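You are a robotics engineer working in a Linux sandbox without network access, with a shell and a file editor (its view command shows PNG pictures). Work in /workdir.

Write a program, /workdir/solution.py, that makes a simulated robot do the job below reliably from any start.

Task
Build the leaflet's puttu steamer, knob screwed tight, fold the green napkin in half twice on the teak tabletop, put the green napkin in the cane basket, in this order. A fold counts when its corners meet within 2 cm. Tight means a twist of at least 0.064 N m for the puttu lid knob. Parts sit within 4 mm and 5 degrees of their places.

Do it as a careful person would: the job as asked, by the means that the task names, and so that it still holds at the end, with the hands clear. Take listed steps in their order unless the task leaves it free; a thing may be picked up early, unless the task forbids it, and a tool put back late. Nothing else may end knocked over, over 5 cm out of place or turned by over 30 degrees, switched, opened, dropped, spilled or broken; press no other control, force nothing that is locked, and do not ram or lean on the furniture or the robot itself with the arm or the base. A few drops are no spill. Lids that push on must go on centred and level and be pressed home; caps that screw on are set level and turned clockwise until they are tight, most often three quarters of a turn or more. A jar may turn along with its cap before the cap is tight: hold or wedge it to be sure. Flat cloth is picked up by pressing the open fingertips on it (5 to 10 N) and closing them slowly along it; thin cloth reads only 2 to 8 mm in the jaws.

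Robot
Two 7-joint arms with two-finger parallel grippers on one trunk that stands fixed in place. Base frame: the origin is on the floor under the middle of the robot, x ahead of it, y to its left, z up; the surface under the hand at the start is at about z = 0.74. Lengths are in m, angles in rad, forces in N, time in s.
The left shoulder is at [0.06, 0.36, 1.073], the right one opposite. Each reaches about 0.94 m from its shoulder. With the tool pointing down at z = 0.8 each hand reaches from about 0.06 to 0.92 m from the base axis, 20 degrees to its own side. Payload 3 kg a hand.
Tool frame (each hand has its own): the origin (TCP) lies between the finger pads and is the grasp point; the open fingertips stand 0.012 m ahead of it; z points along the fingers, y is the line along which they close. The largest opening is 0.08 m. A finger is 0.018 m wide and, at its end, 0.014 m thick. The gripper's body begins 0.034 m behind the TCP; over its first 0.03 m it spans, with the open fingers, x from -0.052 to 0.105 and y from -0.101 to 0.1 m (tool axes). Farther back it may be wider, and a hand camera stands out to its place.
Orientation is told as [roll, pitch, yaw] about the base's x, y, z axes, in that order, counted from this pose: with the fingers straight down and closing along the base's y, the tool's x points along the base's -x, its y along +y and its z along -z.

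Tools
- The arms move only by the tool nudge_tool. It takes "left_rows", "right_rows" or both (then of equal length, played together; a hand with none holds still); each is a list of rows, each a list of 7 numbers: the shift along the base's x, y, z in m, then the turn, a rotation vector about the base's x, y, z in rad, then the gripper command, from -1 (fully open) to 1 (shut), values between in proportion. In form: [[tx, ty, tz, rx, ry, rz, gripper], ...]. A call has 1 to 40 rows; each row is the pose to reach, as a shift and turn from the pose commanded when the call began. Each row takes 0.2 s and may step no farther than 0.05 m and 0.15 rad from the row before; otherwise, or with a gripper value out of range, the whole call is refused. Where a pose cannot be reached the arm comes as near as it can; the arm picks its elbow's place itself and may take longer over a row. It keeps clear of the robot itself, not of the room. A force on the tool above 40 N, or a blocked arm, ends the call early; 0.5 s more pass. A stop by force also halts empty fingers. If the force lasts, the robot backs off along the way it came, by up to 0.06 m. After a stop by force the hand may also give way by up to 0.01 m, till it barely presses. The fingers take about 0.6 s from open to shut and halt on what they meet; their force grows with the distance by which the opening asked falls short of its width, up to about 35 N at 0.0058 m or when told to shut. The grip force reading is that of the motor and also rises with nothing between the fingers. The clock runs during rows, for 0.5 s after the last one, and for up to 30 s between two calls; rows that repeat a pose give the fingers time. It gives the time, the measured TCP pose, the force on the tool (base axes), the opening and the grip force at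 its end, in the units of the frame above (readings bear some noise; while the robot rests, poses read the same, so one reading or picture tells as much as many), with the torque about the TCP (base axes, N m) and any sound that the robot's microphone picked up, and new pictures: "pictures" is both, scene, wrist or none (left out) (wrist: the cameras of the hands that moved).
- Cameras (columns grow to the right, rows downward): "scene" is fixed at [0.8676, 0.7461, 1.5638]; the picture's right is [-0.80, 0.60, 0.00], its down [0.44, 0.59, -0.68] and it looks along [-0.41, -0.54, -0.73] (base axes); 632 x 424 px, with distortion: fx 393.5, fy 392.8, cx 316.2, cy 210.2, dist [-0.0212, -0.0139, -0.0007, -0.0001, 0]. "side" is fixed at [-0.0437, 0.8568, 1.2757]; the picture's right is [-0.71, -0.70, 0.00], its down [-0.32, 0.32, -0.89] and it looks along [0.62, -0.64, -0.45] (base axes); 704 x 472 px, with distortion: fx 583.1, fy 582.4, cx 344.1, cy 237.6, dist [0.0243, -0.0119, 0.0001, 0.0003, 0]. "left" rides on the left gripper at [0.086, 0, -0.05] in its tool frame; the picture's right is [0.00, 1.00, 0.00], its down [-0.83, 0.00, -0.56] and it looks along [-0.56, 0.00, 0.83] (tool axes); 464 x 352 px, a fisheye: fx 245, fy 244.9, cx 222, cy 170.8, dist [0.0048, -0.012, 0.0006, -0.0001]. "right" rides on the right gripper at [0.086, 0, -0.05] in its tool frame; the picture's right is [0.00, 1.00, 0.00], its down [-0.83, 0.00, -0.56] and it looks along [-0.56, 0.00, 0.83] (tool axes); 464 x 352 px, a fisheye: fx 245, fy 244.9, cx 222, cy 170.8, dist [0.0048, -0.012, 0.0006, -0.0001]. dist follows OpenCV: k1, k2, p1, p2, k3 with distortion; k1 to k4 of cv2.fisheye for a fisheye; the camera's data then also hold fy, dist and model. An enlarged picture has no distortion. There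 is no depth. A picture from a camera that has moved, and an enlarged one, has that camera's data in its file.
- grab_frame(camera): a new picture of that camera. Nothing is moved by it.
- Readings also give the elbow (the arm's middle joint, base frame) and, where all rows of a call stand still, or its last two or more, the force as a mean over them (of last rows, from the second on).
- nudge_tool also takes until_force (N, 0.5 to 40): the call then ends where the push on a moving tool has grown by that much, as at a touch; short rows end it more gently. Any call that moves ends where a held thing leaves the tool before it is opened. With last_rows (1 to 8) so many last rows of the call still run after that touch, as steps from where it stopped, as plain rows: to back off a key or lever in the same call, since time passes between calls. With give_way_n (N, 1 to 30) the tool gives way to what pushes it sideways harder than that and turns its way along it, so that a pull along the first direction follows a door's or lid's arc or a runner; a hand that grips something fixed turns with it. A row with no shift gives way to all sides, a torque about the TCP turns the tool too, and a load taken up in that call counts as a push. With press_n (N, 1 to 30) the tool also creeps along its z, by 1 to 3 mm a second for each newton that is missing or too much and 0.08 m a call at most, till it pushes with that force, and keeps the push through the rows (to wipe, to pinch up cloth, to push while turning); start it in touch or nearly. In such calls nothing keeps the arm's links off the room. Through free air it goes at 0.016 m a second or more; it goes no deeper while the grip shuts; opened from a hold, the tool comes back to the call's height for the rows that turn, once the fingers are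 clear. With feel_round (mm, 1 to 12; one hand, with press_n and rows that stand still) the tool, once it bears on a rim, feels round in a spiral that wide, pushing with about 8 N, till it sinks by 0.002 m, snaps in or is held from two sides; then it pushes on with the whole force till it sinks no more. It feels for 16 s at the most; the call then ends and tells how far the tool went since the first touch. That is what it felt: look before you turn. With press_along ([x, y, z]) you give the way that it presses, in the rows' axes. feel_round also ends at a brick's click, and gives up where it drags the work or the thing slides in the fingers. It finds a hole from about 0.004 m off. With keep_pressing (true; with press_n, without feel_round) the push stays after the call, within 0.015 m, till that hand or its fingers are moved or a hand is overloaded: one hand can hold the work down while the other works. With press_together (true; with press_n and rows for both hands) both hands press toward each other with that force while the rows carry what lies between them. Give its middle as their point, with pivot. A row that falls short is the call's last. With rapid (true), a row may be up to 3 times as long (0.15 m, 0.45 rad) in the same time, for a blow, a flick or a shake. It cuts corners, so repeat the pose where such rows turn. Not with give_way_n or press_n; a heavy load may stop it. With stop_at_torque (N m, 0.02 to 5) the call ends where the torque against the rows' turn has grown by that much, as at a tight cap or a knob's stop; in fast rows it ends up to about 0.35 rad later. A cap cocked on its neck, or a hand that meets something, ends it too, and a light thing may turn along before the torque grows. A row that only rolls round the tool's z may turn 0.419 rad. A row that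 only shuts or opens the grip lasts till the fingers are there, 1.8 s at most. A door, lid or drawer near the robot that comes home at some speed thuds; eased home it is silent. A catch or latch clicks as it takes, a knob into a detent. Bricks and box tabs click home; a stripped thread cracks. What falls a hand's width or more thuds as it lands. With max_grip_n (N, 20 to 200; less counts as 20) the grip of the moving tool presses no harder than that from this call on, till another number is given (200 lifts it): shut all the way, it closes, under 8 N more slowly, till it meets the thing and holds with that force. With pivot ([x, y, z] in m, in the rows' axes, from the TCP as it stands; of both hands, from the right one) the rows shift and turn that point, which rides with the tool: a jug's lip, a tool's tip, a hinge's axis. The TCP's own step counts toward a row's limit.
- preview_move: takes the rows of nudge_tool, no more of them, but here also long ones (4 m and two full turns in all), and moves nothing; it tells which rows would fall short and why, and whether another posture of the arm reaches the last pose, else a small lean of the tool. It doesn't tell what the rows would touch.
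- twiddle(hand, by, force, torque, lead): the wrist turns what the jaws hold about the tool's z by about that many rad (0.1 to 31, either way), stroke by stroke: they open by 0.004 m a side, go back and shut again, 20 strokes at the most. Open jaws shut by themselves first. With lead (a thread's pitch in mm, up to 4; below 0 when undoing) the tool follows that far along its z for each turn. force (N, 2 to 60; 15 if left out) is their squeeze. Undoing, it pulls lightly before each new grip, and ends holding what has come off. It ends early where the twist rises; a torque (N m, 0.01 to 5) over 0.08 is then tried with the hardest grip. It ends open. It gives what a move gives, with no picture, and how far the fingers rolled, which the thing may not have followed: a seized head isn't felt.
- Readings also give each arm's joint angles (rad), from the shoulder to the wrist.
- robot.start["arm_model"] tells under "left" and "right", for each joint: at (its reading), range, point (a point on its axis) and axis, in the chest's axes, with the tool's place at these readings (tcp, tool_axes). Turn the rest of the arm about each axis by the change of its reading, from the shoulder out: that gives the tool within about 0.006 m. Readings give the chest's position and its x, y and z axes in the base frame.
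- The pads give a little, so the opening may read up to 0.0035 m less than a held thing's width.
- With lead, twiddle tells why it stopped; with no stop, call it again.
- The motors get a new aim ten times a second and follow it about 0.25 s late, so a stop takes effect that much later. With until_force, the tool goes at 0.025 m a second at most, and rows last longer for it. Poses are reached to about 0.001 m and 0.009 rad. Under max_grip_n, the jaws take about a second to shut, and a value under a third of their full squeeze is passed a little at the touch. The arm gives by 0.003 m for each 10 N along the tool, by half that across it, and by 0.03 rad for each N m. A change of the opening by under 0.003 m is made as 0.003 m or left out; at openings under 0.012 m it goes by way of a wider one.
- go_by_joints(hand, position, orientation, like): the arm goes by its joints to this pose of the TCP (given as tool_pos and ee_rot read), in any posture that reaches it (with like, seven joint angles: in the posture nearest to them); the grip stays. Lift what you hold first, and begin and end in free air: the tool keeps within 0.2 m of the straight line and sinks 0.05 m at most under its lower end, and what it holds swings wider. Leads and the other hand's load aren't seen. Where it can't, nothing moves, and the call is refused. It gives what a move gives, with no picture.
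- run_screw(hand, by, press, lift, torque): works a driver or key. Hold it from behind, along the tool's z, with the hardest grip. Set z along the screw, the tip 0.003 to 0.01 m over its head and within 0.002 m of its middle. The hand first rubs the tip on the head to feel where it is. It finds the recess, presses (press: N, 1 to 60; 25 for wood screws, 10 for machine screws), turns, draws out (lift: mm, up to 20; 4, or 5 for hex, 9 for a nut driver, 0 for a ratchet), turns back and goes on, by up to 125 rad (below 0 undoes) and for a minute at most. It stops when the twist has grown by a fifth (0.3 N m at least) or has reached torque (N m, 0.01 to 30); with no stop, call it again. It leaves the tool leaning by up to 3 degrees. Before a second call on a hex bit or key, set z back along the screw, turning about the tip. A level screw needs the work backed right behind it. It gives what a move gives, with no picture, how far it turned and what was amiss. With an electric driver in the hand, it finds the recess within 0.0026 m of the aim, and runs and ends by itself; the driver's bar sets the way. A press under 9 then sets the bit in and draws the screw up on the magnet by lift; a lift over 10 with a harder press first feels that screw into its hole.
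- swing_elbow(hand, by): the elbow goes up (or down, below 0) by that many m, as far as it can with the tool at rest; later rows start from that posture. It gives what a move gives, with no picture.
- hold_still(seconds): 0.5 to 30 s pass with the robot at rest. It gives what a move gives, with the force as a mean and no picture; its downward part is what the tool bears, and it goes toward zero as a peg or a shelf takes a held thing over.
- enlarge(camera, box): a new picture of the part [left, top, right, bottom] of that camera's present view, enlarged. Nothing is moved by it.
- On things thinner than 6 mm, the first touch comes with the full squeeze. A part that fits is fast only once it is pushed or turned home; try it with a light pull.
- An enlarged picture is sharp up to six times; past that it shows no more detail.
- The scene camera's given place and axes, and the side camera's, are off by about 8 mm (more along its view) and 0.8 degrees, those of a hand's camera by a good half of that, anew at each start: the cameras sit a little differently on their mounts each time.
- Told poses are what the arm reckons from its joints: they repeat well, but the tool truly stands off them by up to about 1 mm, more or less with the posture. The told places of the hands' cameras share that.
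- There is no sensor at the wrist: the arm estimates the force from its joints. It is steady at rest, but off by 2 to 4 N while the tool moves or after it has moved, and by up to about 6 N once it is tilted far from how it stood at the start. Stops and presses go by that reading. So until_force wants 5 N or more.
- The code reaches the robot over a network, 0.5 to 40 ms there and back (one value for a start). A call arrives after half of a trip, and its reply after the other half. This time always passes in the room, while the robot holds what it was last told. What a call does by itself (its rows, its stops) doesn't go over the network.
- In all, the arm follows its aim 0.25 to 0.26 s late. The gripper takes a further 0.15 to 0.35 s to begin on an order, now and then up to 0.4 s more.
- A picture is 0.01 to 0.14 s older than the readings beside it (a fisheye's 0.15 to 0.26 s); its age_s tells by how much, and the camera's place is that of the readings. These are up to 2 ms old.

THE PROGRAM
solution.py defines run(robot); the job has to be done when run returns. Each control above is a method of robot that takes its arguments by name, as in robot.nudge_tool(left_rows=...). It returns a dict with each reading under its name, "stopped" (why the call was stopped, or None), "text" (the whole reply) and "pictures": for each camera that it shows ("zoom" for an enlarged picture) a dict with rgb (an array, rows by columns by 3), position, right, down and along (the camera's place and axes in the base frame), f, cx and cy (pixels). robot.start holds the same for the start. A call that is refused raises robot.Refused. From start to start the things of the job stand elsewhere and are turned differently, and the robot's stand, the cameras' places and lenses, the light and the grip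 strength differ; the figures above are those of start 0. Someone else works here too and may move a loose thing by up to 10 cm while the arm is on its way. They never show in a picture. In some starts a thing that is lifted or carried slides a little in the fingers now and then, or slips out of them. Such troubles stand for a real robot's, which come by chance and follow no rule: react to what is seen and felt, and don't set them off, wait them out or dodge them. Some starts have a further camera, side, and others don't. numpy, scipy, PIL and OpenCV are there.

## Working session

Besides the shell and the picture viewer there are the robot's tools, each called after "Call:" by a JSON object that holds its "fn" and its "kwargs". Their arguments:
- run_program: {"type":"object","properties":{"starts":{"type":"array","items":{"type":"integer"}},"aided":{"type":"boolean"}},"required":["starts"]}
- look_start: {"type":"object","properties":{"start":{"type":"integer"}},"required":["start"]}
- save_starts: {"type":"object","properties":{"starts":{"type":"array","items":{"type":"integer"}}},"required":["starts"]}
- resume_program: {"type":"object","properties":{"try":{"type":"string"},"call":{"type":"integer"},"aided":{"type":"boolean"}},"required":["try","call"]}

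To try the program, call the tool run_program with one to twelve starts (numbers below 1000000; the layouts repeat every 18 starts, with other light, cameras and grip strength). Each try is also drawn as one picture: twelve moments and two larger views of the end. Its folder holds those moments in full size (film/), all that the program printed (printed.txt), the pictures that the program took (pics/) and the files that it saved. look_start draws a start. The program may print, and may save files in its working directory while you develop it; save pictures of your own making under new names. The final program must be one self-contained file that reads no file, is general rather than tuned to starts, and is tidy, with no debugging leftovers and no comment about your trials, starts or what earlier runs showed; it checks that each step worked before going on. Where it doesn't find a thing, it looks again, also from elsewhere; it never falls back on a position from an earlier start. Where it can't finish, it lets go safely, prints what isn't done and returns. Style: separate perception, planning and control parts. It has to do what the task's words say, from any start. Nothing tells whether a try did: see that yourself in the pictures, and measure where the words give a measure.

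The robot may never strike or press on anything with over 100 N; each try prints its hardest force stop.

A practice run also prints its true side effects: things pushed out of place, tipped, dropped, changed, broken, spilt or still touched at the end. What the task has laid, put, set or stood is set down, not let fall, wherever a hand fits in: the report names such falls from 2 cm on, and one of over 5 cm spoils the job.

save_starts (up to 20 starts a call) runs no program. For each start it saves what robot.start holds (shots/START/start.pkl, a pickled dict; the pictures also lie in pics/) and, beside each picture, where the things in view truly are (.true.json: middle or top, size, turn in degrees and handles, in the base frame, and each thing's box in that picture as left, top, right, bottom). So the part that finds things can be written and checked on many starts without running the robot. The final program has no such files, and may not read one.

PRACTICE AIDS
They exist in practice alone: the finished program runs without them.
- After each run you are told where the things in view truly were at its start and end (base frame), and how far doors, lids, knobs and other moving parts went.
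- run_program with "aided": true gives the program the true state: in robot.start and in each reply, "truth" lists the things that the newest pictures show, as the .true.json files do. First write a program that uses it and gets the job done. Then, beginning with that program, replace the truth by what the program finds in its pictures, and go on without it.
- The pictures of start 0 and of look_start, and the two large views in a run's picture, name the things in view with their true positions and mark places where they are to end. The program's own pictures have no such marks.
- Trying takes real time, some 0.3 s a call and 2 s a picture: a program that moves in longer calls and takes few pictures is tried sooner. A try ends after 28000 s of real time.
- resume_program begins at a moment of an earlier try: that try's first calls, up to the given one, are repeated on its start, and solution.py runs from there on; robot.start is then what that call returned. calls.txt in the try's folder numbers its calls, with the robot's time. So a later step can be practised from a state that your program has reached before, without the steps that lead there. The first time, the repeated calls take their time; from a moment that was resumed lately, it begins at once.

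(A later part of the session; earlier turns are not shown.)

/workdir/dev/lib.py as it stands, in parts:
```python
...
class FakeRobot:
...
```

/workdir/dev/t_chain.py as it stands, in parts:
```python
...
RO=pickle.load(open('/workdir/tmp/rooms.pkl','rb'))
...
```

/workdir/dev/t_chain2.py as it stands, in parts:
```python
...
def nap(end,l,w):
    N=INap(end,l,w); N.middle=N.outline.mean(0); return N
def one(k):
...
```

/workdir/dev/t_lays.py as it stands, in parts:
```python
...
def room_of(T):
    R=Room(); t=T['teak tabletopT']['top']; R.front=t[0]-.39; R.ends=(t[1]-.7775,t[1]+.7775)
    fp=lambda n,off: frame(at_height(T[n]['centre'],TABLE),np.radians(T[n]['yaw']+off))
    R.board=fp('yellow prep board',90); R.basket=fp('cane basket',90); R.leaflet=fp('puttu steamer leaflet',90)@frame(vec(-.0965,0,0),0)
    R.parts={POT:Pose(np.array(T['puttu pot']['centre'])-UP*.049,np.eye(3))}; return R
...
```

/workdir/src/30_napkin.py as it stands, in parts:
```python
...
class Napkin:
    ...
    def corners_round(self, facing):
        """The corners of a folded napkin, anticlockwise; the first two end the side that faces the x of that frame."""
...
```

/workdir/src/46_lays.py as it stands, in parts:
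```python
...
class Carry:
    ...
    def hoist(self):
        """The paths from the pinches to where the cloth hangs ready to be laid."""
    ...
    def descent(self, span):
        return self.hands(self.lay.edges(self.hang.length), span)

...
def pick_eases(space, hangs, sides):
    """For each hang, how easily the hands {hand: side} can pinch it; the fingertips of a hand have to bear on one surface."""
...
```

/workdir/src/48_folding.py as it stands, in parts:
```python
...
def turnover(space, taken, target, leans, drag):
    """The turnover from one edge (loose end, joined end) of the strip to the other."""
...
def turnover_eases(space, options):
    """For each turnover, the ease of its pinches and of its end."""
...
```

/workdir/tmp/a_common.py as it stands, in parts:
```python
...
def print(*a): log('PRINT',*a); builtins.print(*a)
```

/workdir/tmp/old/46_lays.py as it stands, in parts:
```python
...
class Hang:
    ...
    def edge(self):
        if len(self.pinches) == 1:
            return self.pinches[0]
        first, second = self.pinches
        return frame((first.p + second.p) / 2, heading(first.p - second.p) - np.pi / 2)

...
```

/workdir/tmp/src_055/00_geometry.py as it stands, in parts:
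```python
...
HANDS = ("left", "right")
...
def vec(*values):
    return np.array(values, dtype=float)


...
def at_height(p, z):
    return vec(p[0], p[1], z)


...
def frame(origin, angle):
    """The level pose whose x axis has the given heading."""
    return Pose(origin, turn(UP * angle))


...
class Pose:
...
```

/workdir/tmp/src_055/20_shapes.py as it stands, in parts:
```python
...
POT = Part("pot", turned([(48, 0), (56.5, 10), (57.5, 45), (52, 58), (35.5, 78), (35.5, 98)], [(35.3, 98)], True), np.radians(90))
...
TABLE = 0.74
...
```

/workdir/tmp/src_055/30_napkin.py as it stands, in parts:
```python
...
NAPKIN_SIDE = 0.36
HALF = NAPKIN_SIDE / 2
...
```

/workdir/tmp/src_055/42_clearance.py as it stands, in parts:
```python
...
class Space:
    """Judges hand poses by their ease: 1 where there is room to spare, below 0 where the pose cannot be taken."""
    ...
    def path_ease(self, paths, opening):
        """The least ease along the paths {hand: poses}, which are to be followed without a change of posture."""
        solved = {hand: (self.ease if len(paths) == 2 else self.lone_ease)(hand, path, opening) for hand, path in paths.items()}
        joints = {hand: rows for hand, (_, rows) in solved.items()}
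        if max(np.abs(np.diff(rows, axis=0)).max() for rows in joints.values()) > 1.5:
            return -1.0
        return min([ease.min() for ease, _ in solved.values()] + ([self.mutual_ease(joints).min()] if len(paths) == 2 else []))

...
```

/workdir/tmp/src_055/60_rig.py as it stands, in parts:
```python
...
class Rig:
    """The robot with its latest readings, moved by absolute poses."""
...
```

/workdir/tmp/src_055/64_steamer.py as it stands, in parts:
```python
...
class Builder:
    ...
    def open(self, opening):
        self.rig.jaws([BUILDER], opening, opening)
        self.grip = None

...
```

```bash
cd /workdir; cat dev/t_chain2.py; echo ------; cat tmp/c_common.py; echo -----; cat tmp/k_common.py; echo -----; cat tmp/cl_short.py; echo ----; cat dev/dbg.py; echo ----; cat tmp/e_c3.py; echo; cat tmp/lay.py
```

```text
exec(open('/workdir/dev/t_chain.py').read().split("def one(k)")[0])
ISheet.gaps=property(lambda s:np.full((4,6),.004)+np.array([0,s.faults[0]*.02,0,0])[:,None])
ISheet.shortfall=lambda s,c:np.zeros(np.shape(c)[:-1])+.003
def nap(end,l,w):
    N=INap(end,l,w); N.middle=N.outline.mean(0); return N
def one(k):
    T=RO[k]; R=room_of(T); arms=Rig(FakeRobot(0)).arms
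    R.parts={POT:Pose(at_height(R.board.p+vec(.0,.25,0),TABLE),np.eye(3))}; S=Space(arms,R)
    lane=(R.basket.p[1]+R.board.p[1])/2; out=['%2d %.3f'%(k,R.front)]
    h=hang_between(vec(R.front+.12,lane-.125,0),vec(R.front+.12,lane+.125,0),HEM_HANG_LENGTH,NAPKIN_SIDE)
    C=plan_relaying(S,[h.reversed()],True); out.append(show('hem',C,R))
    if C is None: return ' '.join(out)
    sh=ISheet(C.lay.end@frame(vec(.013-HALF,0,0),0)); t=time.time(); F=plan_first_fold(S,sh,.011,C.lay.end); out+=[show('| f1',F,R)+' %.0fs'%(time.time()-t)]
    if F:
        F2=plan_second_fold(S,nap(F.lay.end,HALF-.002,NAPKIN_SIDE),F.lay.end,[]); out.append(show('| f2',F2,R)+(' %s dr%.2f'%(F2.hang.splays,F2.lay.run) if F2 else ''))
        if F2:
            St=plan_stowing(S,nap(along(F2.fold,-.02),HALF,HALF-.002),[F.lay.end,F2.fold]); out.append(show('| st',St,R)+(' %s %d'%(St.hang.splays,len(St.sides)) if St else ''))
    sh.faults=np.array([1,1,0,0]); C2=plan_smoothing(S,sh,[replace(C.hang,edge=C.lay.end)]); out.append('\n         '+show('sm',C2,R)+(' flip%d'%C2.hang.flipped if C2 else ''))
    ps=[plan_stroke(S,sh.place(np.array([q*.13,q*.19])),'left') for q in SQUARE]; out.append('strokes '+''.join(p[0][0] if p else '-' for p in ps))
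    out.append('brush %s'%[int(has_way_ahead(S,[p[-1] for p in C.descent(C.hang.span).values()],C.lay.end.R[:,0],*c)) for c in ((.04,.04),(.024,.04),(.024,.02))])
    return ' '.join(out)
if __name__=='__main__':
    import multiprocessing as mp
    for r in mp.Pool(2).imap(one,[int(a) for a in sys.argv[1:]] or sorted(RO)): print(r,flush=True)
------
SH={'n':0}
def dists():
    c=np.array(TRUTH['green napkin']['own_corners']); return c,sorted(round(1000*norm(c[i]-c[j])) for i,j in itertools.combinations(range(4),2))
_look=Folder.look
def look(F):
    KEEP[0]=False; N=_look(F); SH['n']+=1; name=SH['name']='n%02d'%SH['n']; SH['N']=N; SH['view']=F.view; keep(name,F.view); extra=''
    c,d=dists() if 'green napkin' in TRUTH else (None,None)
    if N.is_folded(0) and c is not None:
        S=Sheet(N); ideal=S.place(SQUARE*HALF); k=[int(np.argmin(norm(c-p))) for p in ideal]
        extra='sheet '+' '.join('%d:s%.0f/d%.0f/z%.0f'%(k[i],1000*s,1000*norm(level(c[k[i]]-ideal[i])),1000*(c[k[i],2]-F.room.floor(c[k[i]]))-1) for i,s in sorted(enumerate(S.shortfall(SQUARE*HALF)),key=lambda e:k[e[0]]))
    cv2.imwrite(name+'.png',draw_nap(N,F.view,TRUTH))
    if F.folds: zoom_at(F.rig,name+'_s',N.middle,.24 if len(F.folds)<2 else .14)
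    log('LOOK',name,'share %.2f'%N.share,'folds',len(F.folds),int(N.is_folded(len(F.folds))),'d',d,'rect',np.round(bounding_rectangle(N.outline)[1],3),extra,'#%d'%F.rig.ncall,'t',F.rig.readings['time'],'real %.0f'%(time.time()-T0)); return N
Folder.look=look
_co=Folder.carry_out
def carry_out(F,C):
    name=SH['name']; H=C.hang; im=draw_nap(SH['N'],SH['view'],TRUTH,list(H.points)); D=lambda q:np.degrees(heading(q.R[:,0]))
    kind='plough' if C.lay.plough else 'stow' if H.pinned else 'fold' if H.length<.2 else 'one' if not H.span else 'thru' if H.slack>.041 else 'hem'
    log(' PLAN',kind,'span %.3f'%H.span,'pick %.0f'%D(H.edge),'end',C.lay.end.p[:2]-[F.room.front,0],'ang %.0f sweep %.0f run %.2f'%(D(C.lay.end),np.degrees(C.sweep),C.lay.run),C.sides)
    cv2.putText(im,'%s %.0f>%.0f'%(kind,D(H.edge),D(C.lay.end)),(90,im.shape[0]-8),0,.8,(255,255,255),2); cv2.imwrite(name+'.png',im)
    _co(F,C)
Folder.carry_out=carry_out
_taut=Folder.draw_taut
def taut(s,c):
    r=_taut(s,c); log('  taut %.3f -> %.3f'%(c.hang.span,r)); return r
Folder.draw_taut=taut
_pinch=Folder.pinch
def pinch(s,c):
    try: _pinch(s,c)
    finally: log('  pinch',[s.rig.width(h) for h in c.sides],'z',[round(1000*float(s.rig.pose(h).p[2]-c.picks[h].p[2]),1) for h in c.sides],'#%d'%s.rig.ncall)
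Folder.pinch=pinch
-----
def corners(): return np.array(TRUTH['green napkin']['own_corners'])
def snap(g):
    g.call('grab_frame',camera='scene'); return corners()
mm=lambda x:np.round(1000*np.asarray(x)).astype(int).tolist()
def wrist(g,name,hands=HANDS,box=(110,90,340,350)):
    for h in hands: cv2.imwrite(name+h[0]+'.png',g.call('enlarge',camera=h,box=list(box))['pictures']['zoom']['rgb'][:,:,::-1])
def spread(c): return sorted(mm([norm(c[i]-c[j]) for i,j in itertools.combinations(range(4),2)]))
-----
def short_survey(P):
    R=P.room; o=P.overlook()
    V=P.look_round(R.board @ (BOARD.corners * (1.15, 1.5, 1)), 0.02, (0.42, 0.38, 0.46), (1.2, 1.35, 1.05), 3)
    board=fit({BOARD:R.board},[o]+V,(.012,.008,.005,.003,.002,.0015),mount=P.mount)[BOARD]
    vars(R).update(vars(find_room(o)), board=board, napkin=rough_napkin(o)); R.parts={S:tpose(S) for S in PARTS}
    log('mount',P.mount.error*1000,'front',R.front)
def move_pot(P):
    g=P.rig; R=P.room; L='left'; site=building_site(P.space()); S=P.space([POT]); pot=R.parts[POT]
    ys=ALL_ROUND; a=[Pose(pot.p+UP*.091,pointing_down(y)) for y in ys]; b=[Pose(site+UP*.091,pointing_down(y)) for y in ys]
    ea,eb=S.ease(L,a,.05)[0],S.ease(L,b,.05)[0]; i=np.argmax(np.minimum(ea,eb))
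    g.jaws([L],.01); P.travel(L,a[i].raised(.06)); g.move(L,a[i],speed=.08); g.jaws([L],.03,.04,.05,.08)
    g.move(L,a[i].raised(.15)); g.move(L,b[i].raised(.15)); g.move(L,b[i].raised(.015)); g.follow({L:[b[i].raised(-.015)]},until_force=6)
    g.jaws([L],.015); g.move(L,b[i].raised(.12)); g.jaws([L],.08)
    R.parts[POT]=Pose(site,np.eye(3))
def print(*a): log('PRINT',*a); builtins.print(*a)
KEEP=[False]
def seed(P): return int(os.getcwd().split('start')[-1])
----
import builtins, pickle, time, json, os, sys, traceback
_trace=open('trace.txt','w')
np.set_printoptions(precision=4,suppress=True,linewidth=170)
_log=open('log.txt','w'); T0=time.time()
def log(*a): builtins.print(*a,file=_log,flush=True)
TRUTH={}
_call=Rig.call
def _note(r):
    for t in r.get('truth') or []: TRUTH[t['name']+('T' if 'top' in t else '')]=t
def call(s,control,**k):
    r=_call(s,control,**k); _note(r); s.ncall=getattr(s,'ncall',0)+1
    odd=[l for l in r['text'].split('\n') if not l.startswith(('time','left_','right_','chest','left joints allow','right joints allow','taken','stops so far')) and 'cx and cy' not in l]
    if odd: log('  #%d t=%s'%(s.ncall,s.readings['time']),control,' | '.join(odd)[:400])
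    R=s.readings; hs=[h for h in HANDS if h+'_rows' in k or k.get('hand')==h] or ['left']
    builtins.print('#%d t=%s %s'%(s.ncall,R['time'],control),sys._getframe(1).f_code.co_name,'<'.join(f.name for f in traceback.extract_stack()[-7:-2][::-1]),{a:(len(b) if a.endswith('rows') else b) for a,b in k.items() if a not in('like','position','orientation','box')},*['%s p %s r %s w %s gf %s F %s T %s'%(h[0],R[h+'_tool_pos'],R[h+'_ee_rot'],R[h+'_grip_width'],R[h+'_grasp_force'],R[h+'_wrist_force'],R[h+'_wrist_torque']) for h in hs],r['stopped'] or '',file=_trace,flush=True)
    return r
Rig.call=call
def state(g,h,tag=''):
    r=g.readings; log(tag,h,'#%d'%g.ncall,'t',r['time'],'real %.0f'%(time.time()-T0),'p',g.pose(h).p,'rot',r[h+'_ee_rot'],'F',g.force(h),'w',g.width(h),'gf',r[h+'_grasp_force'],'q',np.round(g.joints(h),2))
def keep(name,v):
    v=pickle.loads(pickle.dumps({k:(x.p,x.R) if isinstance(x,Pose) else x for k,x in vars(v).items() if k not in('raw_colours','hidden','mount')}|{'error':v.mount.error,'cast':v.mount.cast,'truth':dict(TRUTH)}))
    pickle.dump(v,open(name+'.vw','wb'))
def _project(c,P):
    A=np.array([c['right'],c['down'],c['along']]); q=(np.array(P)-c['position'])@A.T
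    return np.stack([c['cx']+c['f']*q[:,0]/q[:,2],c['cy']+c['f']*q[:,1]/q[:,2]],1)
_cams={}
def zoom_at(g,name,P,rad,cam='scene'):
    if cam not in _cams: _cams[cam]=g.robot.start['pictures'].get(cam) or g.call('grab_frame',camera=cam)['pictures'][cam]
    c=_cams[cam]; H,W=c['rgb'].shape[:2]; u=_project(c,np.array([P]))[0]; k=c['f']*rad/norm(np.array(P)-c['position'])
    try: p=g.call('enlarge',camera=cam,box=[int(x) for x in (max(0,u[0]-k),max(0,u[1]-k),min(W,u[0]+k),min(H,u[1]+k))])['pictures']['zoom']; cv2.imwrite(name+'.png',p['rgb'][:,:,::-1])
    except StepFailed: pass
def guarded(f):
    def run(robot):
        import traceback
        P=Pilot(robot); P.rig.ncall=0; _note(robot.start)
        try: f(P)
        except Exception: log(traceback.format_exc())
        log('end t %s real %.0f'%(P.rig.readings['time'],time.time()-T0))
    return run
NAMES={POT:'puttu pot',NOZZLE:'steam nozzle',CUP:'puttu cup',SIEVE:'sieve disc',LID:'puttu cup lid',KNOB:'puttu lid knob'}
def tpose(S):
    t=TRUTH[NAMES[S]]; R=turn(UP*np.radians(t['yaw'])); c=np.array(t['centre'])
    return Pose(c-R@[.0245 if S is CUP else 0,0,S.height/2],R)
def tlog(tag,*Ss):
    for S in Ss:
        t=TRUTH[NAMES[S]]; log(' ',tag,S.name,'foot',tpose(S).p,'yaw',t['yaw'],'tilt',t['tilt'])
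def cd(tag):
    if 'green napkin' not in TRUTH: return
    c=np.array(TRUTH['green napkin']['own_corners']); log(tag,'dist',{f'{i}{j}':round(1000*norm(c[i]-c[j])) for i,j in itertools.combinations(range(4),2)},c.tolist())
    return c
def draw_nap(N,view,truth=None,marks=()):
    P=N.plan; im=sample(view.rgb,view.project(P.grid))[:,:,::-1].copy(); I=lambda p:tuple(np.round(P.cells(np.array(p))).astype(int))
    for p,h in zip(N.outline,N.hem):
        cv2.circle(im,I(p),1,(255,80,0) if h>.3 else (0,0,0),-1)
    for t in N.tips:
        if t.likeness>.3: cv2.putText(im,'%.2f'%t.likeness,I(t.p-.025*t.inward-[0,.02,0]),0,.7,(0,255,255),2)

    if truth and 'green napkin' in truth:
      for i,c in enumerate(truth['green napkin']['own_corners']): cv2.circle(im,I(c),4,(0,0,255),-1); cv2.putText(im,'%d:%d'%(i,round(c[2]*1000-741)),I(np.array(c)+[.022,.004,0]),0,.6,(80,80,255),2)
    for m in marks: cv2.drawMarker(im,I(m),(255,255,0),0,22,2)
    cv2.putText(im,'%.2f'%N.share,(5,im.shape[0]-8),0,.8,(255,255,255),2)
    return im[::-1,::-1] if 0 else im
def restore(P,s):
    g=P.rig; R=P.room; D=SAVED[s]; TRUTH.update({k:v for k,v in D['truth'].items() if k not in TRUTH})
    P.mount.cast=np.array(D['cast']); P.mount.error=np.array(D['error'])
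    t=TRUTH['teak tabletopT']['top']; R.front=t[0]-.39; R.ends=(t[1]-.7775,t[1]+.7775)
    def fp(n,off): t=TRUTH[n]; return frame(at_height(t['centre'],TABLE),np.radians(t['yaw']+off))
    R.board=fp('yellow prep board',90); R.basket=fp('cane basket',90); R.leaflet=fp('puttu steamer leaflet',90)@frame(vec(-.0965,0,0),0)
    R.parts={S:tpose(S) for S in PARTS if NAMES[S] in TRUTH}; c=np.array(TRUTH['green napkin']['corners']+TRUTH['green napkin']['own_corners']); R.napkin=c*[1,1,0]+[0,0,TABLE]
def closeup(P,name,p,d=.2,el=.5,r=.06,yaws=ALL_ROUND):
    try: v=P.look(np.array([p]),r,(d,d+.04),(el,el+.15,el+.3),yaws); cv2.imwrite(name+'.png',v.rgb[:,:,::-1])
    except StepFailed as e: log('closeup',name,e)
----
STARTS=[162,163,164,166,167,169,172,173,175,176,177,179]
@guarded
def run(P):
    k=STARTS.index(seed(P)); CORNER_INSET[0]=(.02,.034)[k%2]; SH['iron']=k//2%2; TWO_HANDED[0]=k%3==0
    short_survey(P); move_pot(P); F=Folder(P); _imp=F.improve
    def improve(N):
        if SH.get('two'): raise SystemError('enough')
        _imp(N)
    F.improve=improve
    for i in range(12):
        if i>=8 and not F.folds: break
        try:
            if F.advance(): log('STOWED',dists()[1]); return
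        except StepFailed as e: print(e)
        if 'order' in SH: SH['two']=1
    F.look()

exec(open('/workdir/dev/t_chain.py').read().split("def one")[0])
fig=[]
for k in sorted(RO):
    T=RO[k]; R=room_of(T); b=R.basket@BASKET.corners; o=R.board@BOARD.corners
    print('%2d X0 %.3f'%(k,R.front),'basket c (%.2f,%.2f) yaw %4.0f near %.3f left %.3f'%(R.basket.p[0]-R.front,R.basket.p[1],(np.degrees(heading(R.basket.R[:,0]))+45)%90-45,b[:,0].min()-R.front,b[:,1].max()),'board yaw %3.0f right %.3f near %.3f'%((np.degrees(heading(R.board.R[:,0]))+45)%90-45,o[:,1].min(),o[:,0].min()-R.front),'lane %.3f'%(o[:,1].min()-b[:,1].max()),'leaflet (%.2f,%.2f) %3.0f'%(R.leaflet.p[0]-R.front,R.leaflet.p[1],np.degrees(heading(R.leaflet.R[:,0]))),'wall %.2f'%R.ends[0], T['cane basket'].get('size'))
a=Rig(FakeRobot(0)).arms['right']; print(a.low,a.high); print(a.points,a.axes)
```

```bash
cd /workdir; cat dev/t_chain.py | head -40; cat dev/lib.py | head -50; time python3 dev/t_chain2.py; python3 tmp/lay.py | head -18
```

```text
# ideal planning chain per layout
exec(open('/workdir/dev/t_lays.py').read().split("if __name__")[0])
def rooms():
    out={}
    for f in sorted(glob.glob('/workdir/runs/04[2-9]_start*/')+glob.glob('/workdir/runs/03[9]_start*/')):
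        k=int(f.split('start')[1][:-1])%18
        for g in sorted(glob.glob(f+'*.vw'))[::-1]:
            if k in out: break
            T=pickle.load(open(g,'rb'))['truth']
            if all(n in T for n in('teak tabletopT','yellow prep board','cane basket','puttu steamer leaflet','puttu pot')): out[k]=T
    return out
if not os.path.exists('/workdir/tmp/rooms.pkl'): pickle.dump(rooms(),open('/workdir/tmp/rooms.pkl','wb'))
RO=pickle.load(open('/workdir/tmp/rooms.pkl','rb'))
class ISheet:
    def __init__(s,f,faults=(0,0,0,0)): s.frame=f; s.faults=np.array(faults,bool)
    def place(s,c): return s.frame@np.insert(np.array(c,float),2,0,axis=-1)
    def shortfall(s,c): return np.zeros(len(c))+.003
class INap:
    def __init__(s,end,l,w):
        t=np.linspace(0,1,40,endpoint=False)[:,None]; c=np.array([(.02,-w/2,0),(.02,w/2,0),(.02-l,w/2,0),(.02-l,-w/2,0)])
        s.outline=end@np.concatenate([c[i]+t*(c[(i+1)%4]-c[i]) for i in range(4)])
    corners_round=Napkin.corners_round
D=lambda q:np.degrees(heading(q.R[:,0]))
def show(tag,C,R):
    if C is None: return tag+' NONE'
    return '%s %.0f>%.0f(%.2f,%.2f)%s m%.1f e%.1f'%(tag,D(C.hang.edge),D(C.lay.end),C.lay.end.p[0]-R.front,C.lay.end.p[1],'P'*C.lay.plough,C.lay.merit,pick_eases(C.space,[C.hang],C.sides)[0])
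def after_hem(C): return ISheet(C.lay.end@frame(vec(.013-HALF,0,0),0),(1,1,0,0))
def one(k):
    T=RO[k]; R=room_of(T); arms=Rig(FakeRobot(0)).arms; R.parts={}; site=building_site(Space(arms,R)) if 0 else None
    R.parts={POT:Pose(at_height(R.board.p+vec(.0,.25,0),TABLE),np.eye(3))}; S=Space(arms,R)
    lane=(R.basket.p[1]+R.board.p[1])/2; out=['%2d X0 %.3f lane %.2f w %.2f:'%(k,R.front,lane,R.board.p[1]-R.basket.p[1]-.255)]
    h=hang_between(vec(R.front+.12,lane-.125,0),vec(R.front+.12,lane+.125,0),HEM_HANG_LENGTH,NAPKIN_SIDE)
    C=plan_relaying(S,[h]); out.append(show('hem',C,R))
    for n in range(2):
        if C is None: break
        sh=after_hem(C); t=time.time(); F=plan_first_fold(S,sh); line=['\n     '+show('f1',F,R)+' %.0fs'%(time.time()-t)]
        if F:
            t=time.time(); F2=plan_second_fold(S,INap(F.lay.end,HALF-.005,NAPKIN_SIDE),F.lay.end,[]); line.append(show('f2',F2,R)+(' sp%.1f dr%.2f %.0fs'%(F2.hang.splay,F2.lay.run,time.time()-t) if F2 else ''))
            if F2:
                St=plan_stowing(S,INap(along(F2.fold,-.02),HALF+.003,HALF-.005),F2.fold); line.append(show('st',St,R)+(' sp%.1f %s'%(St.hang.splay,list(St.sides)) if St else ''))
import glob,os,pickle,json,time,sys
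exec(''.join(open(f).read() for f in sorted(glob.glob('/workdir/src/*.py'))))
np.set_printoptions(precision=4,suppress=True,linewidth=170)
def start(s): return pickle.load(open(f'/workdir/shots/{s}/start.pkl','rb'))
class FakeRobot:
    Refused=Exception
    def __init__(s,n): s.start=start(n)
def load(f,mount=None):
    p=pickle.load(open(f,'rb')); v=View(p,Pose(*p['tool']),p.get('opening',.08),mount or Mount()); v.truth={t['name']+('T' if 'top' in t else ''):t for t in p.get('truth') or []}; return v
NAMES={POT:'puttu pot',NOZZLE:'steam nozzle',CUP:'puttu cup',SIEVE:'sieve disc',LID:'puttu cup lid',KNOB:'puttu lid knob'}
def middle(part,pose): return pose@vec(.0245*(part is CUP),0,part.height/2)
def draw(v,poses,k=2):
    im=cv2.resize(v.rgb[:,:,::-1],None,fx=k,fy=k,interpolation=cv2.INTER_CUBIC)
    for m,q in poses.items():
        e=Edges(m,q,v,.001)
        for u,a in zip(v.project(q@e.points),e.agreement): cv2.circle(im,tuple(np.round((u+.5)*k-.5).astype(int)),1,(0,int(255*a),int(255*(1-a))),-1)
    return im
def vload(f):
    d=pickle.load(open(f,'rb')); v=View.__new__(View); v.mount=Mount(d.pop('error'),d.pop('cast'))
    for k,x in d.items(): setattr(v,k,Pose(*x) if k in('told','tool') else x)
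    v.told=Pose(v.tool@CAMERA_MOUNT,v.told.R)
    return v
 0 0.295 hem 0>-8(0.42,0.01)P m0.6 e0.8 | f1 -98>-105(0.24,-0.02) m-0.0 e1.0 4s | f2 -15>-15(0.12,0.08) m0.0 e0.7 (0.0, 0.15) dr0.00 | st 165>173(0.13,-0.31) m0.5 e1.0 (0.3, 0.2) 2 
         sm -8>-8(0.42,0.01)P m0.6 e0.9 flip1 strokes r-ll brush [0, 0, 0]
 1 0.345 hem 0>0(0.37,0.20)P m1.0 e0.9 | f1 -90>-83(0.25,0.20) m-0.0 e1.0 3s | f2 NONE 
         sm 0>0(0.37,0.20)P m1.0 e0.9 flip1 strokes llll brush [1, 1, 1]
 2 0.345 hem 0>0(0.37,0.12)P m0.2 e0.8 | f1 -90>-83(0.25,0.02) m-0.0 e1.0 3s | f2 NONE 
         sm 0>0(0.37,0.12)P m0.2 e1.0 flip1 strokes rlll brush [0, 0, 1]
 3 0.295 hem 0>0(0.40,0.07)P m1.0 e0.9 | f1 -90>90(0.27,0.17) m-0.0 e1.0 4s | f2 0>0(0.16,0.11) m0.0 e0.7 (0.0, 0.15) dr0.04 | st -135>-129(0.18,-0.35) m0.9 e1.0 None 1 
         sm 0>0(0.40,0.07)P m1.0 e0.9 flip1 strokes rlrl brush [1, 1, 1]
 4 0.245 hem 0>0(0.39,0.09)P m1.0 e0.9 | f1 -90>-105(0.26,0.02) m-0.0 e1.0 4s | f2 -15>-15(0.13,0.11) m0.0 e0.8 (0.0, 0.15) dr0.00 | st 165>103(0.17,-0.21) m0.5 e1.0 (0.15, 0.0) 2 
         sm 0>0(0.39,0.09)P m0.3 e0.3 flip1 strokes l-rl brush [0, 0, 0]
 5 0.395 hem NONE
 6 0.295 hem 0>0(0.37,0.04)P m-0.1 e0.8 | f1 -90>-105(0.23,-0.08) m-0.0 e1.0 4s | f2 -15>-15(0.10,0.02) m0.0 e0.5 (0.0, 0.15) dr0.00 | st 165>-176(0.13,-0.31) m0.5 e0.3 (0.3, 0.2) 2 
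         sm 0>0(0.37,0.04)P m-0.1 e0.9 flip1 strokes r-rl brush [0, 0, 0]
 7 0.345 hem NONE
 8 0.345 hem 0>0(0.39,0.15)P m0.7 e0.8 | f1 90>90(0.25,0.23) m-0.0 e1.0 6s | f2 -180>180(0.32,0.17) m0.0 e1.0 (0.15, 0.0) dr0.08 | st 0>4(0.23,-0.16) m0.6 e0.9 (0.0, 0.15) 2 
         sm 0>0(0.39,0.15)P m0.7 e0.9 flip1 strokes rlll brush [1, 1, 1]
 9 0.345 hem 0>7(0.39,0.14)P m0.8 e0.8 | f1 -82>-83(0.26,0.14) m-0.0 e1.0 3s | f2 -172>-172(0.28,0.20) m0.0 e1.0 (0.15, 0.0) dr0.12 | st 8>-4(0.25,-0.24) m0.4 e0.8 (0.0, 0.15) 2 
         sm 8>7(0.39,0.14)P m0.8 e0.8 flip1 strokes rlll brush [0, 0, 0]
10 0.295 hem 0>0(0.39,0.23)P m1.0 e0.8 | f1 -90>-98(0.21,0.17) m-0.0 e1.0 3s | f2 -8>-8(0.15,0.24) m0.0 e1.0 (0.0, 0.15) dr0.08 | st 172>172(0.09,-0.14) m0.5 e1.0 (0.3, 0.2) 2 
         sm 0>0(0.37,0.23)P m1.0 e0.2 flip1 strokes l--l brush [0, 0, 0]
11 0.345 hem 0>-8(0.37,0.18)P m-0.4 e0.8 | f1 173>90(0.22,0.27) m-0.0 e0.9 9s | f2 180>180(0.29,0.20) m0.0 e1.0 (0.15, 0.0) dr0.08 | st 0>1(0.27,-0.13) m0.6 e0.9 (0.0, 0.15) 2 
         sm -8>0(0.37,0.19)P m-0.1 e1.0 flip1 strokes l-ll brush [0, 0, 0]
12 0.245 hem 0>0(0.43,0.05)P m1.0 e1.0 | f1 -90>-98(0.21,-0.05) m-0.0 e1.0 4s | f2 172>172(0.36,-0.01) m0.0 e1.0 (0.15, 0.0) dr0.00 | st -8>0(0.25,-0.32) m0.5 e1.0 (0.15, 0.15) 2 
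         sm 0>0(0.43,0.05)P m1.0 e1.0 flip1 strokes r-rl brush [0, 0, 1]
13 0.295 hem 0>-15(0.40,0.06)P m0.4 e0.8 | f1 -105>75(0.27,0.20) m-0.0 e1.0 3s | f2 -15>-15(0.11,0.18) m0.0 e0.9 (0.0, 0.15) dr0.00 | st 165>167(0.11,-0.21) m0.5 e1.0 (0.3, 0.2) 2 
         sm -15>-15(0.38,0.06)P m0.1 e1.0 flip1 strokes l-ll brush [0, 1, 1]
14 0.345 hem 0>0(0.37,0.19)P m1.0 e0.9 | f1 -90>0(0.24,0.19) m-0.0 e1.0 3s | f2 -90>-90(0.18,0.30) m0.0 e0.3 (0.2, 0.3) dr0.04 | st 90>-179(0.19,-0.16) m0.5 e0.6 (0.3, 0.2) 2 
         sm 0>0(0.37,0.19)P m1.0 e0.9 flip1 strokes llll brush [0, 0, 0]
15 0.245 hem 0>-15(0.38,0.20)P m-0.2 e0.6 | f1 75>82(0.31,0.26) m-0.0 e0.4 3s | f2 -8>-8(0.19,0.22) m0.0 e1.0 (0.0, 0.15) dr0.04 | st 172>122(0.16,-0.11) m0.6 e1.0 (0.15, 0.0) 2 
         sm -105>-8(0.43,0.14)P m0.1 e0.2 flip0 strokes l-ll brush [0, 0, 0]
16 0.295 hem 0>0(0.37,0.08)P m1.0 e1.0 | f1 -90>-105(0.23,0.03) m-0.0 e1.0 3s | f2 -15>-15(0.10,0.13) m0.0 e0.8 (0.0, 0.15) dr0.00 | st 165>-177(0.15,-0.28) m0.5 e1.0 (0.3, 0.2) 2 
         sm 0>0(0.37,0.08)P m1.0 e0.6 flip1 strokes l-rl brush [0, 0, 1]
17 0.245 hem 0>-8(0.43,0.11)P m1.0 e0.7 | f1 -98>-105(0.21,0.02) m-0.0 e1.0 4s | f2 165>165(0.33,0.05) m0.0 e0.8 (0.15, 0.0) dr0.04 | st 30>46(0.23,-0.16) m0.9 e1.0 None 1 
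         sm -8>-8(0.43,0.11)P m1.0 e0.6 flip1 strokes l-rl brush [1, 1, 1]
 0 X0 0.295 basket c (0.19,-0.31) yaw   -7 near 0.051 left -0.170 board yaw   2 right 0.225 near 0.028 lane 0.395 leaflet (0.46,0.38)  15 wall -0.77 [0.25, 0.25, 0.035]
 1 X0 0.345 basket c (0.17,-0.17) yaw   13 near 0.016 left -0.015 board yaw  -1 right 0.404 near 0.026 lane 0.419 leaflet (0.47,0.62)  14 wall -0.57 [0.25, 0.25, 0.035]
 2 X0 0.345 basket c (0.21,-0.25) yaw  -11 near 0.059 left -0.106 board yaw  -3 right 0.253 near 0.022 lane 0.360 leaflet (0.50,0.43)  -4 wall -0.72 [0.25, 0.25, 0.035]
 3 X0 0.295 basket c (0.23,-0.28) yaw    6 near 0.098 left -0.146 board yaw   0 right 0.271 near 0.016 lane 0.417 leaflet (0.50,0.45)  16 wall -0.72 [0.25, 0.25, 0.035]
 4 X0 0.245 basket c (0.17,-0.27) yaw   13 near 0.022 left -0.120 board yaw   1 right 0.304 near 0.019 lane 0.424 leaflet (0.44,0.51)  -7 wall -0.67 [0.25, 0.25, 0.035]
 5 X0 0.395 basket c (0.26,-0.13) yaw  -17 near 0.100 left 0.024 board yaw   1 right 0.385 near 0.013 lane 0.361 leaflet (0.41,0.60)  -5 wall -0.62 [0.25, 0.25, 0.035]
 6 X0 0.295 basket c (0.19,-0.30) yaw    4 near 0.054 left -0.165 board yaw  -4 right 0.208 near 0.010 lane 0.373 leaflet (0.42,0.42)   0 wall -0.77 [0.25, 0.25, 0.035]
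 7 X0 0.345 basket c (0.18,-0.09) yaw   10 near 0.032 left 0.059 board yaw   2 right 0.427 near 0.017 lane 0.368 leaflet (0.42,0.63)   0 wall -0.57 [0.25, 0.25, 0.035]
 8 X0 0.345 basket c (0.17,-0.17) yaw    4 near 0.041 left -0.036 board yaw  -1 right 0.363 near 0.018 lane 0.399 leaflet (0.49,0.57)  -2 wall -0.62 [0.25, 0.25, 0.035]
 9 X0 0.345 basket c (0.19,-0.24) yaw    2 near 0.058 left -0.111 board yaw   4 right 0.313 near 0.022 lane 0.424 leaflet (0.49,0.49)  -6 wall -0.67 [0.25, 0.25, 0.035]
10 X0 0.295 basket c (0.15,-0.14) yaw   -8 near 0.008 left 0.006 board yaw   1 right 0.435 near 0.028 lane 0.429 leaflet (0.49,0.61) -15 wall -0.57 [0.25, 0.25, 0.035]
11 X0 0.345 basket c (0.21,-0.13) yaw    1 near 0.081 left -0.004 board yaw  -2 right 0.346 near 0.019 lane 0.350 leaflet (0.43,0.55)   0 wall -0.62 [0.25, 0.25, 0.035]
12 X0 0.245 basket c (0.19,-0.33) yaw    0 near 0.061 left -0.202 board yaw   0 right 0.272 near 0.030 lane 0.474 leaflet (0.46,0.43)   9 wall -0.72 [0.25, 0.25, 0.035]
13 X0 0.295 basket c (0.17,-0.22) yaw  -13 near 0.024 left -0.067 board yaw   2 right 0.305 near 0.027 lane 0.372 leaflet (0.46,0.51) -16 wall -0.67 [0.25, 0.25, 0.035]
14 X0 0.345 basket c (0.25,-0.15) yaw    1 near 0.119 left -0.026 board yaw  -2 right 0.427 near 0.018 lane 0.453 leaflet (0.43,0.63)   0 wall -0.57 [0.25, 0.25, 0.035]
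15 X0 0.245 basket c (0.20,-0.16) yaw   32 near 0.024 left 0.015 board yaw  10 right 0.349 near 0.011 lane 0.334 leaflet (0.49,0.58)  -3 wall -0.62 [0.25, 0.25, 0.035]
16 X0 0.295 basket c (0.21,-0.27) yaw    3 near 0.076 left -0.135 board yaw   2 right 0.320 near 0.020 lane 0.455 leaflet (0.43,0.49)   3 wall -0.67 [0.25, 0.25, 0.035]
17 X0 0.245 basket c (0.17,-0.22) yaw    1 near 0.043 left -0.090 board yaw   0 right 0.372 near 0.030 lane 0.462 leaflet (0.42,0.58)   3 wall -0.62 [0.25, 0.25, 0.035]
real	1m36.007s
user	3m6.620s
sys	0m1.098s
```

```bash
cd /workdir; cat src/24_room.py | sed -n 1,130p
```

```text
# ---------------------------------------------------------------------------
# Perception: the table and what stands on it
# ---------------------------------------------------------------------------

@dataclass
class Room:
    """The table's front edge (x), its ends (y), and where the things on it are. Walls rise at its back and its right end."""
    front: float = 0.24
    ends: tuple = (-0.56, 1.0)
    board: Pose = None
    basket: Pose = None
    leaflet: Pose = None
    napkin: np.ndarray = field(default_factory=lambda: np.empty((0, 3)))
    parts: dict = field(default_factory=dict)

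    def on_board(self, points, margin=0.0):
        return np.zeros(points.shape[:-1], bool) if self.board is None else BOARD.covers(self.board.inverse() @ points, margin)

    def in_basket(self, points, margin=0.0):
        return np.zeros(points.shape[:-1], bool) if self.basket is None else BASKET.covers(self.basket.inverse() @ points, margin)

    def floor(self, points):
        """The height of what a thing would stand on."""
        return TABLE + BOARD.size[2] * self.on_board(points) + BASKET_FLOOR * self.in_basket(points)

    def near_board_edge(self, point, distance):
        return bool(self.on_board(point, distance) and not self.on_board(point, -distance))

    def rise(self, point):
        return point[2] - self.floor(point)

    def to_walls(self, points):
        """The distance to the nearest of the walls and the shelf."""
        x, y, z = np.moveaxis(points, -1, 0)
        return np.min([self.front + TABLE_DEPTH - x, y - self.ends[0], np.maximum(self.front + SHELF_SETBACK - x, SHELF_UNDERSIDE - z)], axis=0)

    def leaflet_points(self):
        x, y = (grid.ravel() for grid in np.meshgrid(np.linspace(0, 1, 45), np.linspace(-0.5, 0.5, 36)))
        return self.leaflet @ np.c_[LEAFLET_DEPTH * x, LEAFLET_WIDTH * y, LEAFLET_HEIGHT * (1 - np.abs(2 * x - 1))]

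    def obstacles(self, without=()):
        """Points on everything that stands up from the table."""
        clouds = [pose @ part.surface for part, pose in self.parts.items() if part not in without] + [np.empty((0, 3))]
        if self.basket is not None:
            clouds.append(self.basket @ subdivided(BASKET.corners, 0.006)[0])
        if self.leaflet is not None:
            clouds.append(self.leaflet_points())
        return np.concatenate(clouds)

    def is_open_table(self, points, margin=0.0):
        """Whether the points lie over the table and before the leaflet."""
        inside = (points[..., 0] > self.front + margin) & (points[..., 1] > self.ends[0] + margin) & (points[..., 1] < self.ends[1] - margin)
        if self.leaflet is None:
            return inside
        local = self.leaflet.inverse() @ points
        return inside & ((local[..., 0] < -margin) | (np.abs(local[..., 1]) > LEAFLET_WIDTH / 2 + margin))


def colour_cast(view):
    """How far the camera shows the teak, which fills most of the picture, off its true colour."""
    colours = view.raw_colours[(view.hidden == 0) & (view.raw_colours[..., WARMTH] > LEAST_WARMTH)]
    return (np.median(colours, axis=0) - TEAK) * (0, 1, 1)


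def whole_table(view, height=TABLE):
    return Plan(view, (0.1, -1.0), (1.1, 1.1), height, 0.002)


def find_slab(slab, view, least, most):
    """The pose of the board or the basket: the patch of warm colour with a yellowness between least and most."""
    plan = whole_table(view, TABLE + slab.size[2])
    yellowness = cv2.GaussianBlur(plan.yellowness, (0, 0), 1.5)
    mask = plan.seen & (plan.warmth > LEAST_WARMTH) & (least < yellowness) & (yellowness < most)
    mask = largest_patch(plan.morph(plan.morph(mask, cv2.MORPH_OPEN, 0.014), cv2.MORPH_CLOSE, 0.02))
    if mask.sum() * plan.step ** 2 < 0.35 * slab.size[0] * slab.size[1]:
        raise StepFailed(f"the {slab.name} is not in sight")
    pose = bounding_rectangle(plan.outline(mask))[0]
    return fit({slab: Pose(at_height(pose.p, TABLE), pose.R)}, [view], (0.03, 0.02, 0.012, 0.008, 0.005))[slab]


def find_board(view):
    return find_slab(BOARD, view, 0.34, 2.0)


def find_basket(view):
    return find_slab(BASKET, view, 0.09, 0.34)


def find_leaflet(plan, front, ends):
    """The middle of the leaflet's front foot, with x toward its back."""
    x, y = plan.grid[..., 0], plan.grid[..., 1]
    pale = plan.seen & (plan.warmth < LEAST_WARMTH) & (plan.yellowness < 0.2)
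    pale &= (x > front + 0.3) & (x < front + 0.7) & (y > ends[0]) & (y < ends[1] - 0.02)
    mask = largest_patch(plan.morph(pale, cv2.MORPH_OPEN, 0.03))
    if mask.sum() * plan.step ** 2 < 0.012:
        return None
    hull = cv2.convexHull((1000 * plan.outline(mask)[:, :2]).astype(np.float32))
    corners = np.pad(cv2.approxPolyDP(hull, 8, True)[:, 0] / 1000, ((0, 0), (0, 1)), constant_values=TABLE)
    feet = [(a, b) for a, b in zip(corners, np.roll(corners, 1, axis=0)) if unit(b - a)[1] > 0.9]
    if not feet:
        return None
    first, last = max(feet, key=lambda foot: norm(foot[1] - foot[0]))
    foot = Pose(first, turn(UP * (heading(last - first) - np.pi / 2)))
    local = foot.inverse() @ plan.grid[plan.morph(pale, cv2.MORPH_OPEN, 0.006) & plan.morph(mask, cv2.MORPH_DILATE, 0.06)]
    ends = local[local[:, 0] < 0.012, 1]
    inner_end = ends.min() + LEAFLET_WIDTH / 2 if abs(first[1]) < abs(last[1]) else ends.max() - LEAFLET_WIDTH / 2
    return Pose(foot @ vec(0, inner_end, 0), foot.R)


def find_room(view):
    plan = whole_table(view)
    top = largest_patch(plan.morph(plan.seen & (plan.warmth > 0.8 * LEAST_WARMTH), cv2.MORPH_OPEN, 0.01))
    if top.mean() < 0.1:
        raise StepFailed("the table is not in sight")
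    columns = top.sum(axis=0) * plan.step > 0.1
    front = plan.low[0] + plan.step * np.percentile(top.argmax(axis=0)[columns], 30)
    ends = tuple(plan.grid[0, columns, 1][[0, -1]])
    return Room(front, ends, find_board(view), find_basket(view), find_leaflet(plan, front, ends))


# ---------------------------------------------------------------------------
# Perception: finding the steamer's parts
# ---------------------------------------------------------------------------

GOOD_MATCH, LEAST_MATCH = 0.5, 0.33


def greyness(view, known):
    """How grey each pixel is, as against the warm wood and board; half of it where one of the known point clouds shows."""
    weight = np.ones(view.rgb.shape[:2], np.float32)
```

```bash
cd /workdir; cat > tmp/d1.py <<'EOF'
exec(open('/workdir/dev/t_chain2.py').read().split("def one(k):\n    T=RO[k]; R=room_of(T); arms=Rig(FakeRobot(0)).arms\n")[0])
for k,(x,y,a) in {1:(.25,.20,-82.5),2:(.25,.02,-82.5),5:(.2,.12,-90),7:(.2,.17,-90),14:(.22,.14,-90)}.items():
    T=RO[k]; R=room_of(T); arms=Rig(FakeRobot(0)).arms
    R.parts={POT:Pose(at_height(R.board.p+vec(.0,.25,0),TABLE),np.eye(3))}; S=Space(arms,R)
    end=frame(vec(R.front+x,y,TABLE),np.radians(a)); N=nap(end,HALF-.002,NAPKIN_SIDE)
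    ends=N.corners_round(end)[[[3,0],[2,1]]]
    print('layout',k,R.front)
    for w,(taken,target) in enumerate((ends,ends[::-1])):
        for leans in LEANS:
            os_=[turnover(S,taken,target,leans,d) for d in np.arange(0,.17,.02)]
            o=os_[0]; e=turnover_eases(S,os_)
            pe=[S.path_ease({h:q.hoist[h]+q.descent(q.hang.span)[h] for h in HANDS},0.) if x>0 else 0 for q,x in zip(os_,e)]
            print('  pick at x %.2f'%o.hang.edge.p[0],leans,'pick',np.round(pick_eases(S,[o.hang],o.sides),2),'ease',np.round(e,1),'path',np.round(pe,1))
EOF
python3 tmp/d1.py
```

```text
layout 1 0.345
  pick at x 0.42 (0.0, 0.15) pick [1.] ease [-0.9 -0.8 -0.7 -0.6 -0.5 -0.4 -0.3 -0.4  0.9] path [ 0.   0.   0.   0.   0.   0.   0.   0.  -0.8]
  pick at x 0.42 (0.15, 0.15) pick [0.24] ease [-0.9 -0.8 -0.7 -0.6 -0.5 -0.4 -0.3 -0.4  0.2] path [ 0.   0.   0.   0.   0.   0.   0.   0.  -0.2]
  pick at x 0.42 (0.0, 0.3) pick [0.73] ease [-0.9 -0.8 -0.6 -0.5 -0.4 -0.3 -0.2  0.7  0.7] path [ 0.   0.   0.   0.   0.   0.   0.  -0.5 -0.8]
  pick at x 0.42 (0.2, 0.3) pick [0.58] ease [-0.9 -0.8 -0.6 -0.5 -0.4 -0.3 -0.2  0.6  0.6] path [ 0.   0.   0.   0.   0.   0.   0.   0.1 -0.2]
  pick at x 0.75 (0.0, 0.15) pick [-0.78] ease [-0.8 -0.8 -0.8 -0.8 -0.8 -0.8 -0.8 -0.8 -0.8] path [0 0 0 0 0 0 0 0 0]
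  pick at x 0.75 (0.15, 0.15) pick [-0.78] ease [-0.8 -0.8 -0.8 -0.8 -0.8 -0.8 -0.8 -0.8 -0.8] path [0 0 0 0 0 0 0 0 0]
  pick at x 0.75 (0.0, 0.3) pick [-0.72] ease [-0.7 -0.7 -0.7 -0.7 -0.7 -0.7 -0.7 -0.7 -0.7] path [0 0 0 0 0 0 0 0 0]
  pick at x 0.75 (0.2, 0.3) pick [-0.72] ease [-0.7 -0.7 -0.7 -0.7 -0.7 -0.7 -0.7 -0.7 -0.7] path [0 0 0 0 0 0 0 0 0]
layout 2 0.345
  pick at x 0.42 (0.0, 0.15) pick [-0.33] ease [-0.3 -0.3 -0.3 -0.3 -0.3 -0.3 -0.3 -0.3 -0.3] path [0 0 0 0 0 0 0 0 0]
  pick at x 0.42 (0.15, 0.15) pick [-0.79] ease [-0.8 -0.8 -0.8 -0.8 -0.8 -0.8 -0.8 -0.8 -0.8] path [0 0 0 0 0 0 0 0 0]
  pick at x 0.42 (0.0, 0.3) pick [-1.34] ease [-1.3 -1.3 -1.3 -1.3 -1.3 -1.3 -1.3 -1.3 -1.3] path [0 0 0 0 0 0 0 0 0]
  pick at x 0.42 (0.2, 0.3) pick [-1.34] ease [-1.3 -1.3 -1.3 -1.3 -1.3 -1.3 -1.3 -1.3 -1.3] path [0 0 0 0 0 0 0 0 0]
  pick at x 0.75 (0.0, 0.15) pick [-0.15] ease [-0.1 -0.1 -0.1 -0.1 -0.1 -0.1 -0.1 -0.1 -0.1] path [0 0 0 0 0 0 0 0 0]
  pick at x 0.75 (0.15, 0.15) pick [-0.15] ease [-0.1 -0.1 -0.1 -0.1 -0.1 -0.1 -0.1 -0.1 -0.1] path [0 0 0 0 0 0 0 0 0]
  pick at x 0.75 (0.0, 0.3) pick [0.4] ease [-0.1 -1.3 -1.4 -1.4 -1.3 -1.  -0.5 -0.2  0.3] path [ 0.   0.   0.   0.   0.   0.   0.   0.  -1.3]
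  pick at x 0.75 (0.2, 0.3) pick [0.4] ease [-0.9 -1.3 -1.4 -1.4 -1.3 -1.  -0.5 -0.2  0.3] path [ 0.   0.   0.   0.   0.   0.   0.   0.  -2.4]
layout 5 0.395
  pick at x 0.43 (0.0, 0.15) pick [1.] ease [-0.5 -0.4 -0.3 -0.2  0.6  0.3 -0.2 -0.4 -0.4] path [ 0.  0.  0.  0. -0.  0.  0.  0.  0.]
  pick at x 0.43 (0.15, 0.15) pick [0.54] ease [-0.5 -0.4 -0.3 -0.2  0.5  0.3 -0.2 -0.4 -0.4] path [ 0.  0.  0.  0. -0.  0.  0.  0.  0.]
  pick at x 0.43 (0.0, 0.3) pick [1.] ease [-0.5 -0.4 -0.2  0.3  0.1 -0.3 -0.6 -1.  -1.4] path [ 0.   0.   0.  -0.5 -0.9  0.   0.   0.   0. ]
  pick at x 0.43 (0.2, 0.3) pick [0.13] ease [-0.5 -0.4 -0.2  0.1  0.1 -0.3 -0.6 -1.  -1.4] path [ 0.   0.   0.  -0.5 -0.9  0.   0.   0.   0. ]
  pick at x 0.76 (0.0, 0.15) pick [-0.41] ease [-0.4 -0.4 -0.4 -0.4 -0.4 -0.4 -0.4 -0.4 -0.4] path [0 0 0 0 0 0 0 0 0]
  pick at x 0.76 (0.15, 0.15) pick [-0.41] ease [-0.4 -0.4 -0.4 -0.4 -0.4 -0.4 -0.4 -0.4 -0.4] path [0 0 0 0 0 0 0 0 0]
  pick at x 0.76 (0.0, 0.3) pick [-0.34] ease [-0.3 -0.3 -0.3 -0.3 -0.3 -0.3 -0.3 -0.3 -0.3] path [0 0 0 0 0 0 0 0 0]
  pick at x 0.76 (0.2, 0.3) pick [-0.34] ease [-0.3 -0.3 -0.3 -0.3 -0.3 -0.3 -0.3 -0.3 -0.3] path [0 0 0 0 0 0 0 0 0]
layout 7 0.345
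  pick at x 0.38 (0.0, 0.15) pick [0.75] ease [-0.5 -0.4 -0.2  0.2  0.3 -0.4 -0.5 -0.4 -0.4] path [ 0.   0.   0.  -0.1 -0.2  0.   0.   0.   0. ]
  pick at x 0.38 (0.15, 0.15) pick [0.01] ease [-0.5 -0.4 -0.2  0.   0.  -0.4 -0.5 -0.4 -0.4] path [ 0.   0.   0.  -0.1 -0.1  0.   0.   0.   0. ]
  pick at x 0.38 (0.0, 0.3) pick [0.75] ease [-0.4 -0.2 -0.   0.8  0.2 -1.1 -1.3 -1.3 -1.2] path [ 0.   0.   0.  -1.1 -1.   0.   0.   0.   0. ]
  pick at x 0.38 (0.2, 0.3) pick [0.98] ease [-0.4 -0.2 -0.   1.   0.2 -1.1 -1.3 -1.3 -1.2] path [ 0.   0.   0.  -1.1 -1.   0.   0.   0.   0. ]
  pick at x 0.71 (0.0, 0.15) pick [-0.33] ease [-0.3 -0.3 -0.3 -0.3 -0.3 -0.3 -0.3 -0.3 -0.3] path [0 0 0 0 0 0 0 0 0]
  pick at x 0.71 (0.15, 0.15) pick [-0.33] ease [-0.3 -0.3 -0.3 -0.3 -0.3 -0.3 -0.3 -0.3 -0.3] path [0 0 0 0 0 0 0 0 0]
  pick at x 0.71 (0.0, 0.3) pick [-0.2] ease [-0.2 -0.2 -0.2 -0.2 -0.2 -0.2 -0.2 -0.2 -0.2] path [0 0 0 0 0 0 0 0 0]
  pick at x 0.71 (0.2, 0.3) pick [-0.2] ease [-0.2 -0.2 -0.2 -0.2 -0.2 -0.2 -0.2 -0.2 -0.2] path [0 0 0 0 0 0 0 0 0]
layout 14 0.345
  pick at x 0.40 (0.0, 0.15) pick [1.] ease [-0.5 -0.4 -0.2  0.4  1.   1.   1.   1.   1. ] path [ 0.   0.   0.   0.7  0.3 -0.1 -0.4 -0.6 -0.9]
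  pick at x 0.40 (0.15, 0.15) pick [0.18] ease [-0.5 -0.4 -0.2  0.2  0.2  0.2  0.2  0.2  0.2] path [ 0.   0.   0.   0.6  0.4  0.2  0.1 -0.1 -0.3]
  pick at x 0.40 (0.0, 0.3) pick [0.74] ease [-0.4 -0.2  0.1  0.7  0.7  0.7  0.7  0.7  0.7] path [ 0.   0.   1.   0.7  0.3 -0.1 -0.4 -0.6 -0.9]
  pick at x 0.40 (0.2, 0.3) pick [0.51] ease [-0.4 -0.2  0.1  0.5  0.5  0.5  0.5  0.5  0.5] path [ 0.   0.   0.7  0.7  0.7  0.6  0.3  0.  -0.3]
  pick at x 0.73 (0.0, 0.15) pick [-0.32] ease [-0.3 -0.3 -0.3 -0.3 -0.3 -0.3 -0.3 -0.3 -0.3] path [0 0 0 0 0 0 0 0 0]
  pick at x 0.73 (0.15, 0.15) pick [-0.32] ease [-0.3 -0.3 -0.3 -0.3 -0.3 -0.3 -0.3 -0.3 -0.3] path [0 0 0 0 0 0 0 0 0]
  pick at x 0.73 (0.0, 0.3) pick [-0.19] ease [-0.2 -0.2 -0.2 -0.2 -0.2 -0.2 -0.2 -0.2 -0.2] path [0 0 0 0 0 0 0 0 0]
  pick at x 0.73 (0.2, 0.3) pick [-0.19] ease [-0.2 -0.2 -0.2 -0.2 -0.2 -0.2 -0.2 -0.2 -0.2] path [0 0 0 0 0 0 0 0 0]
```

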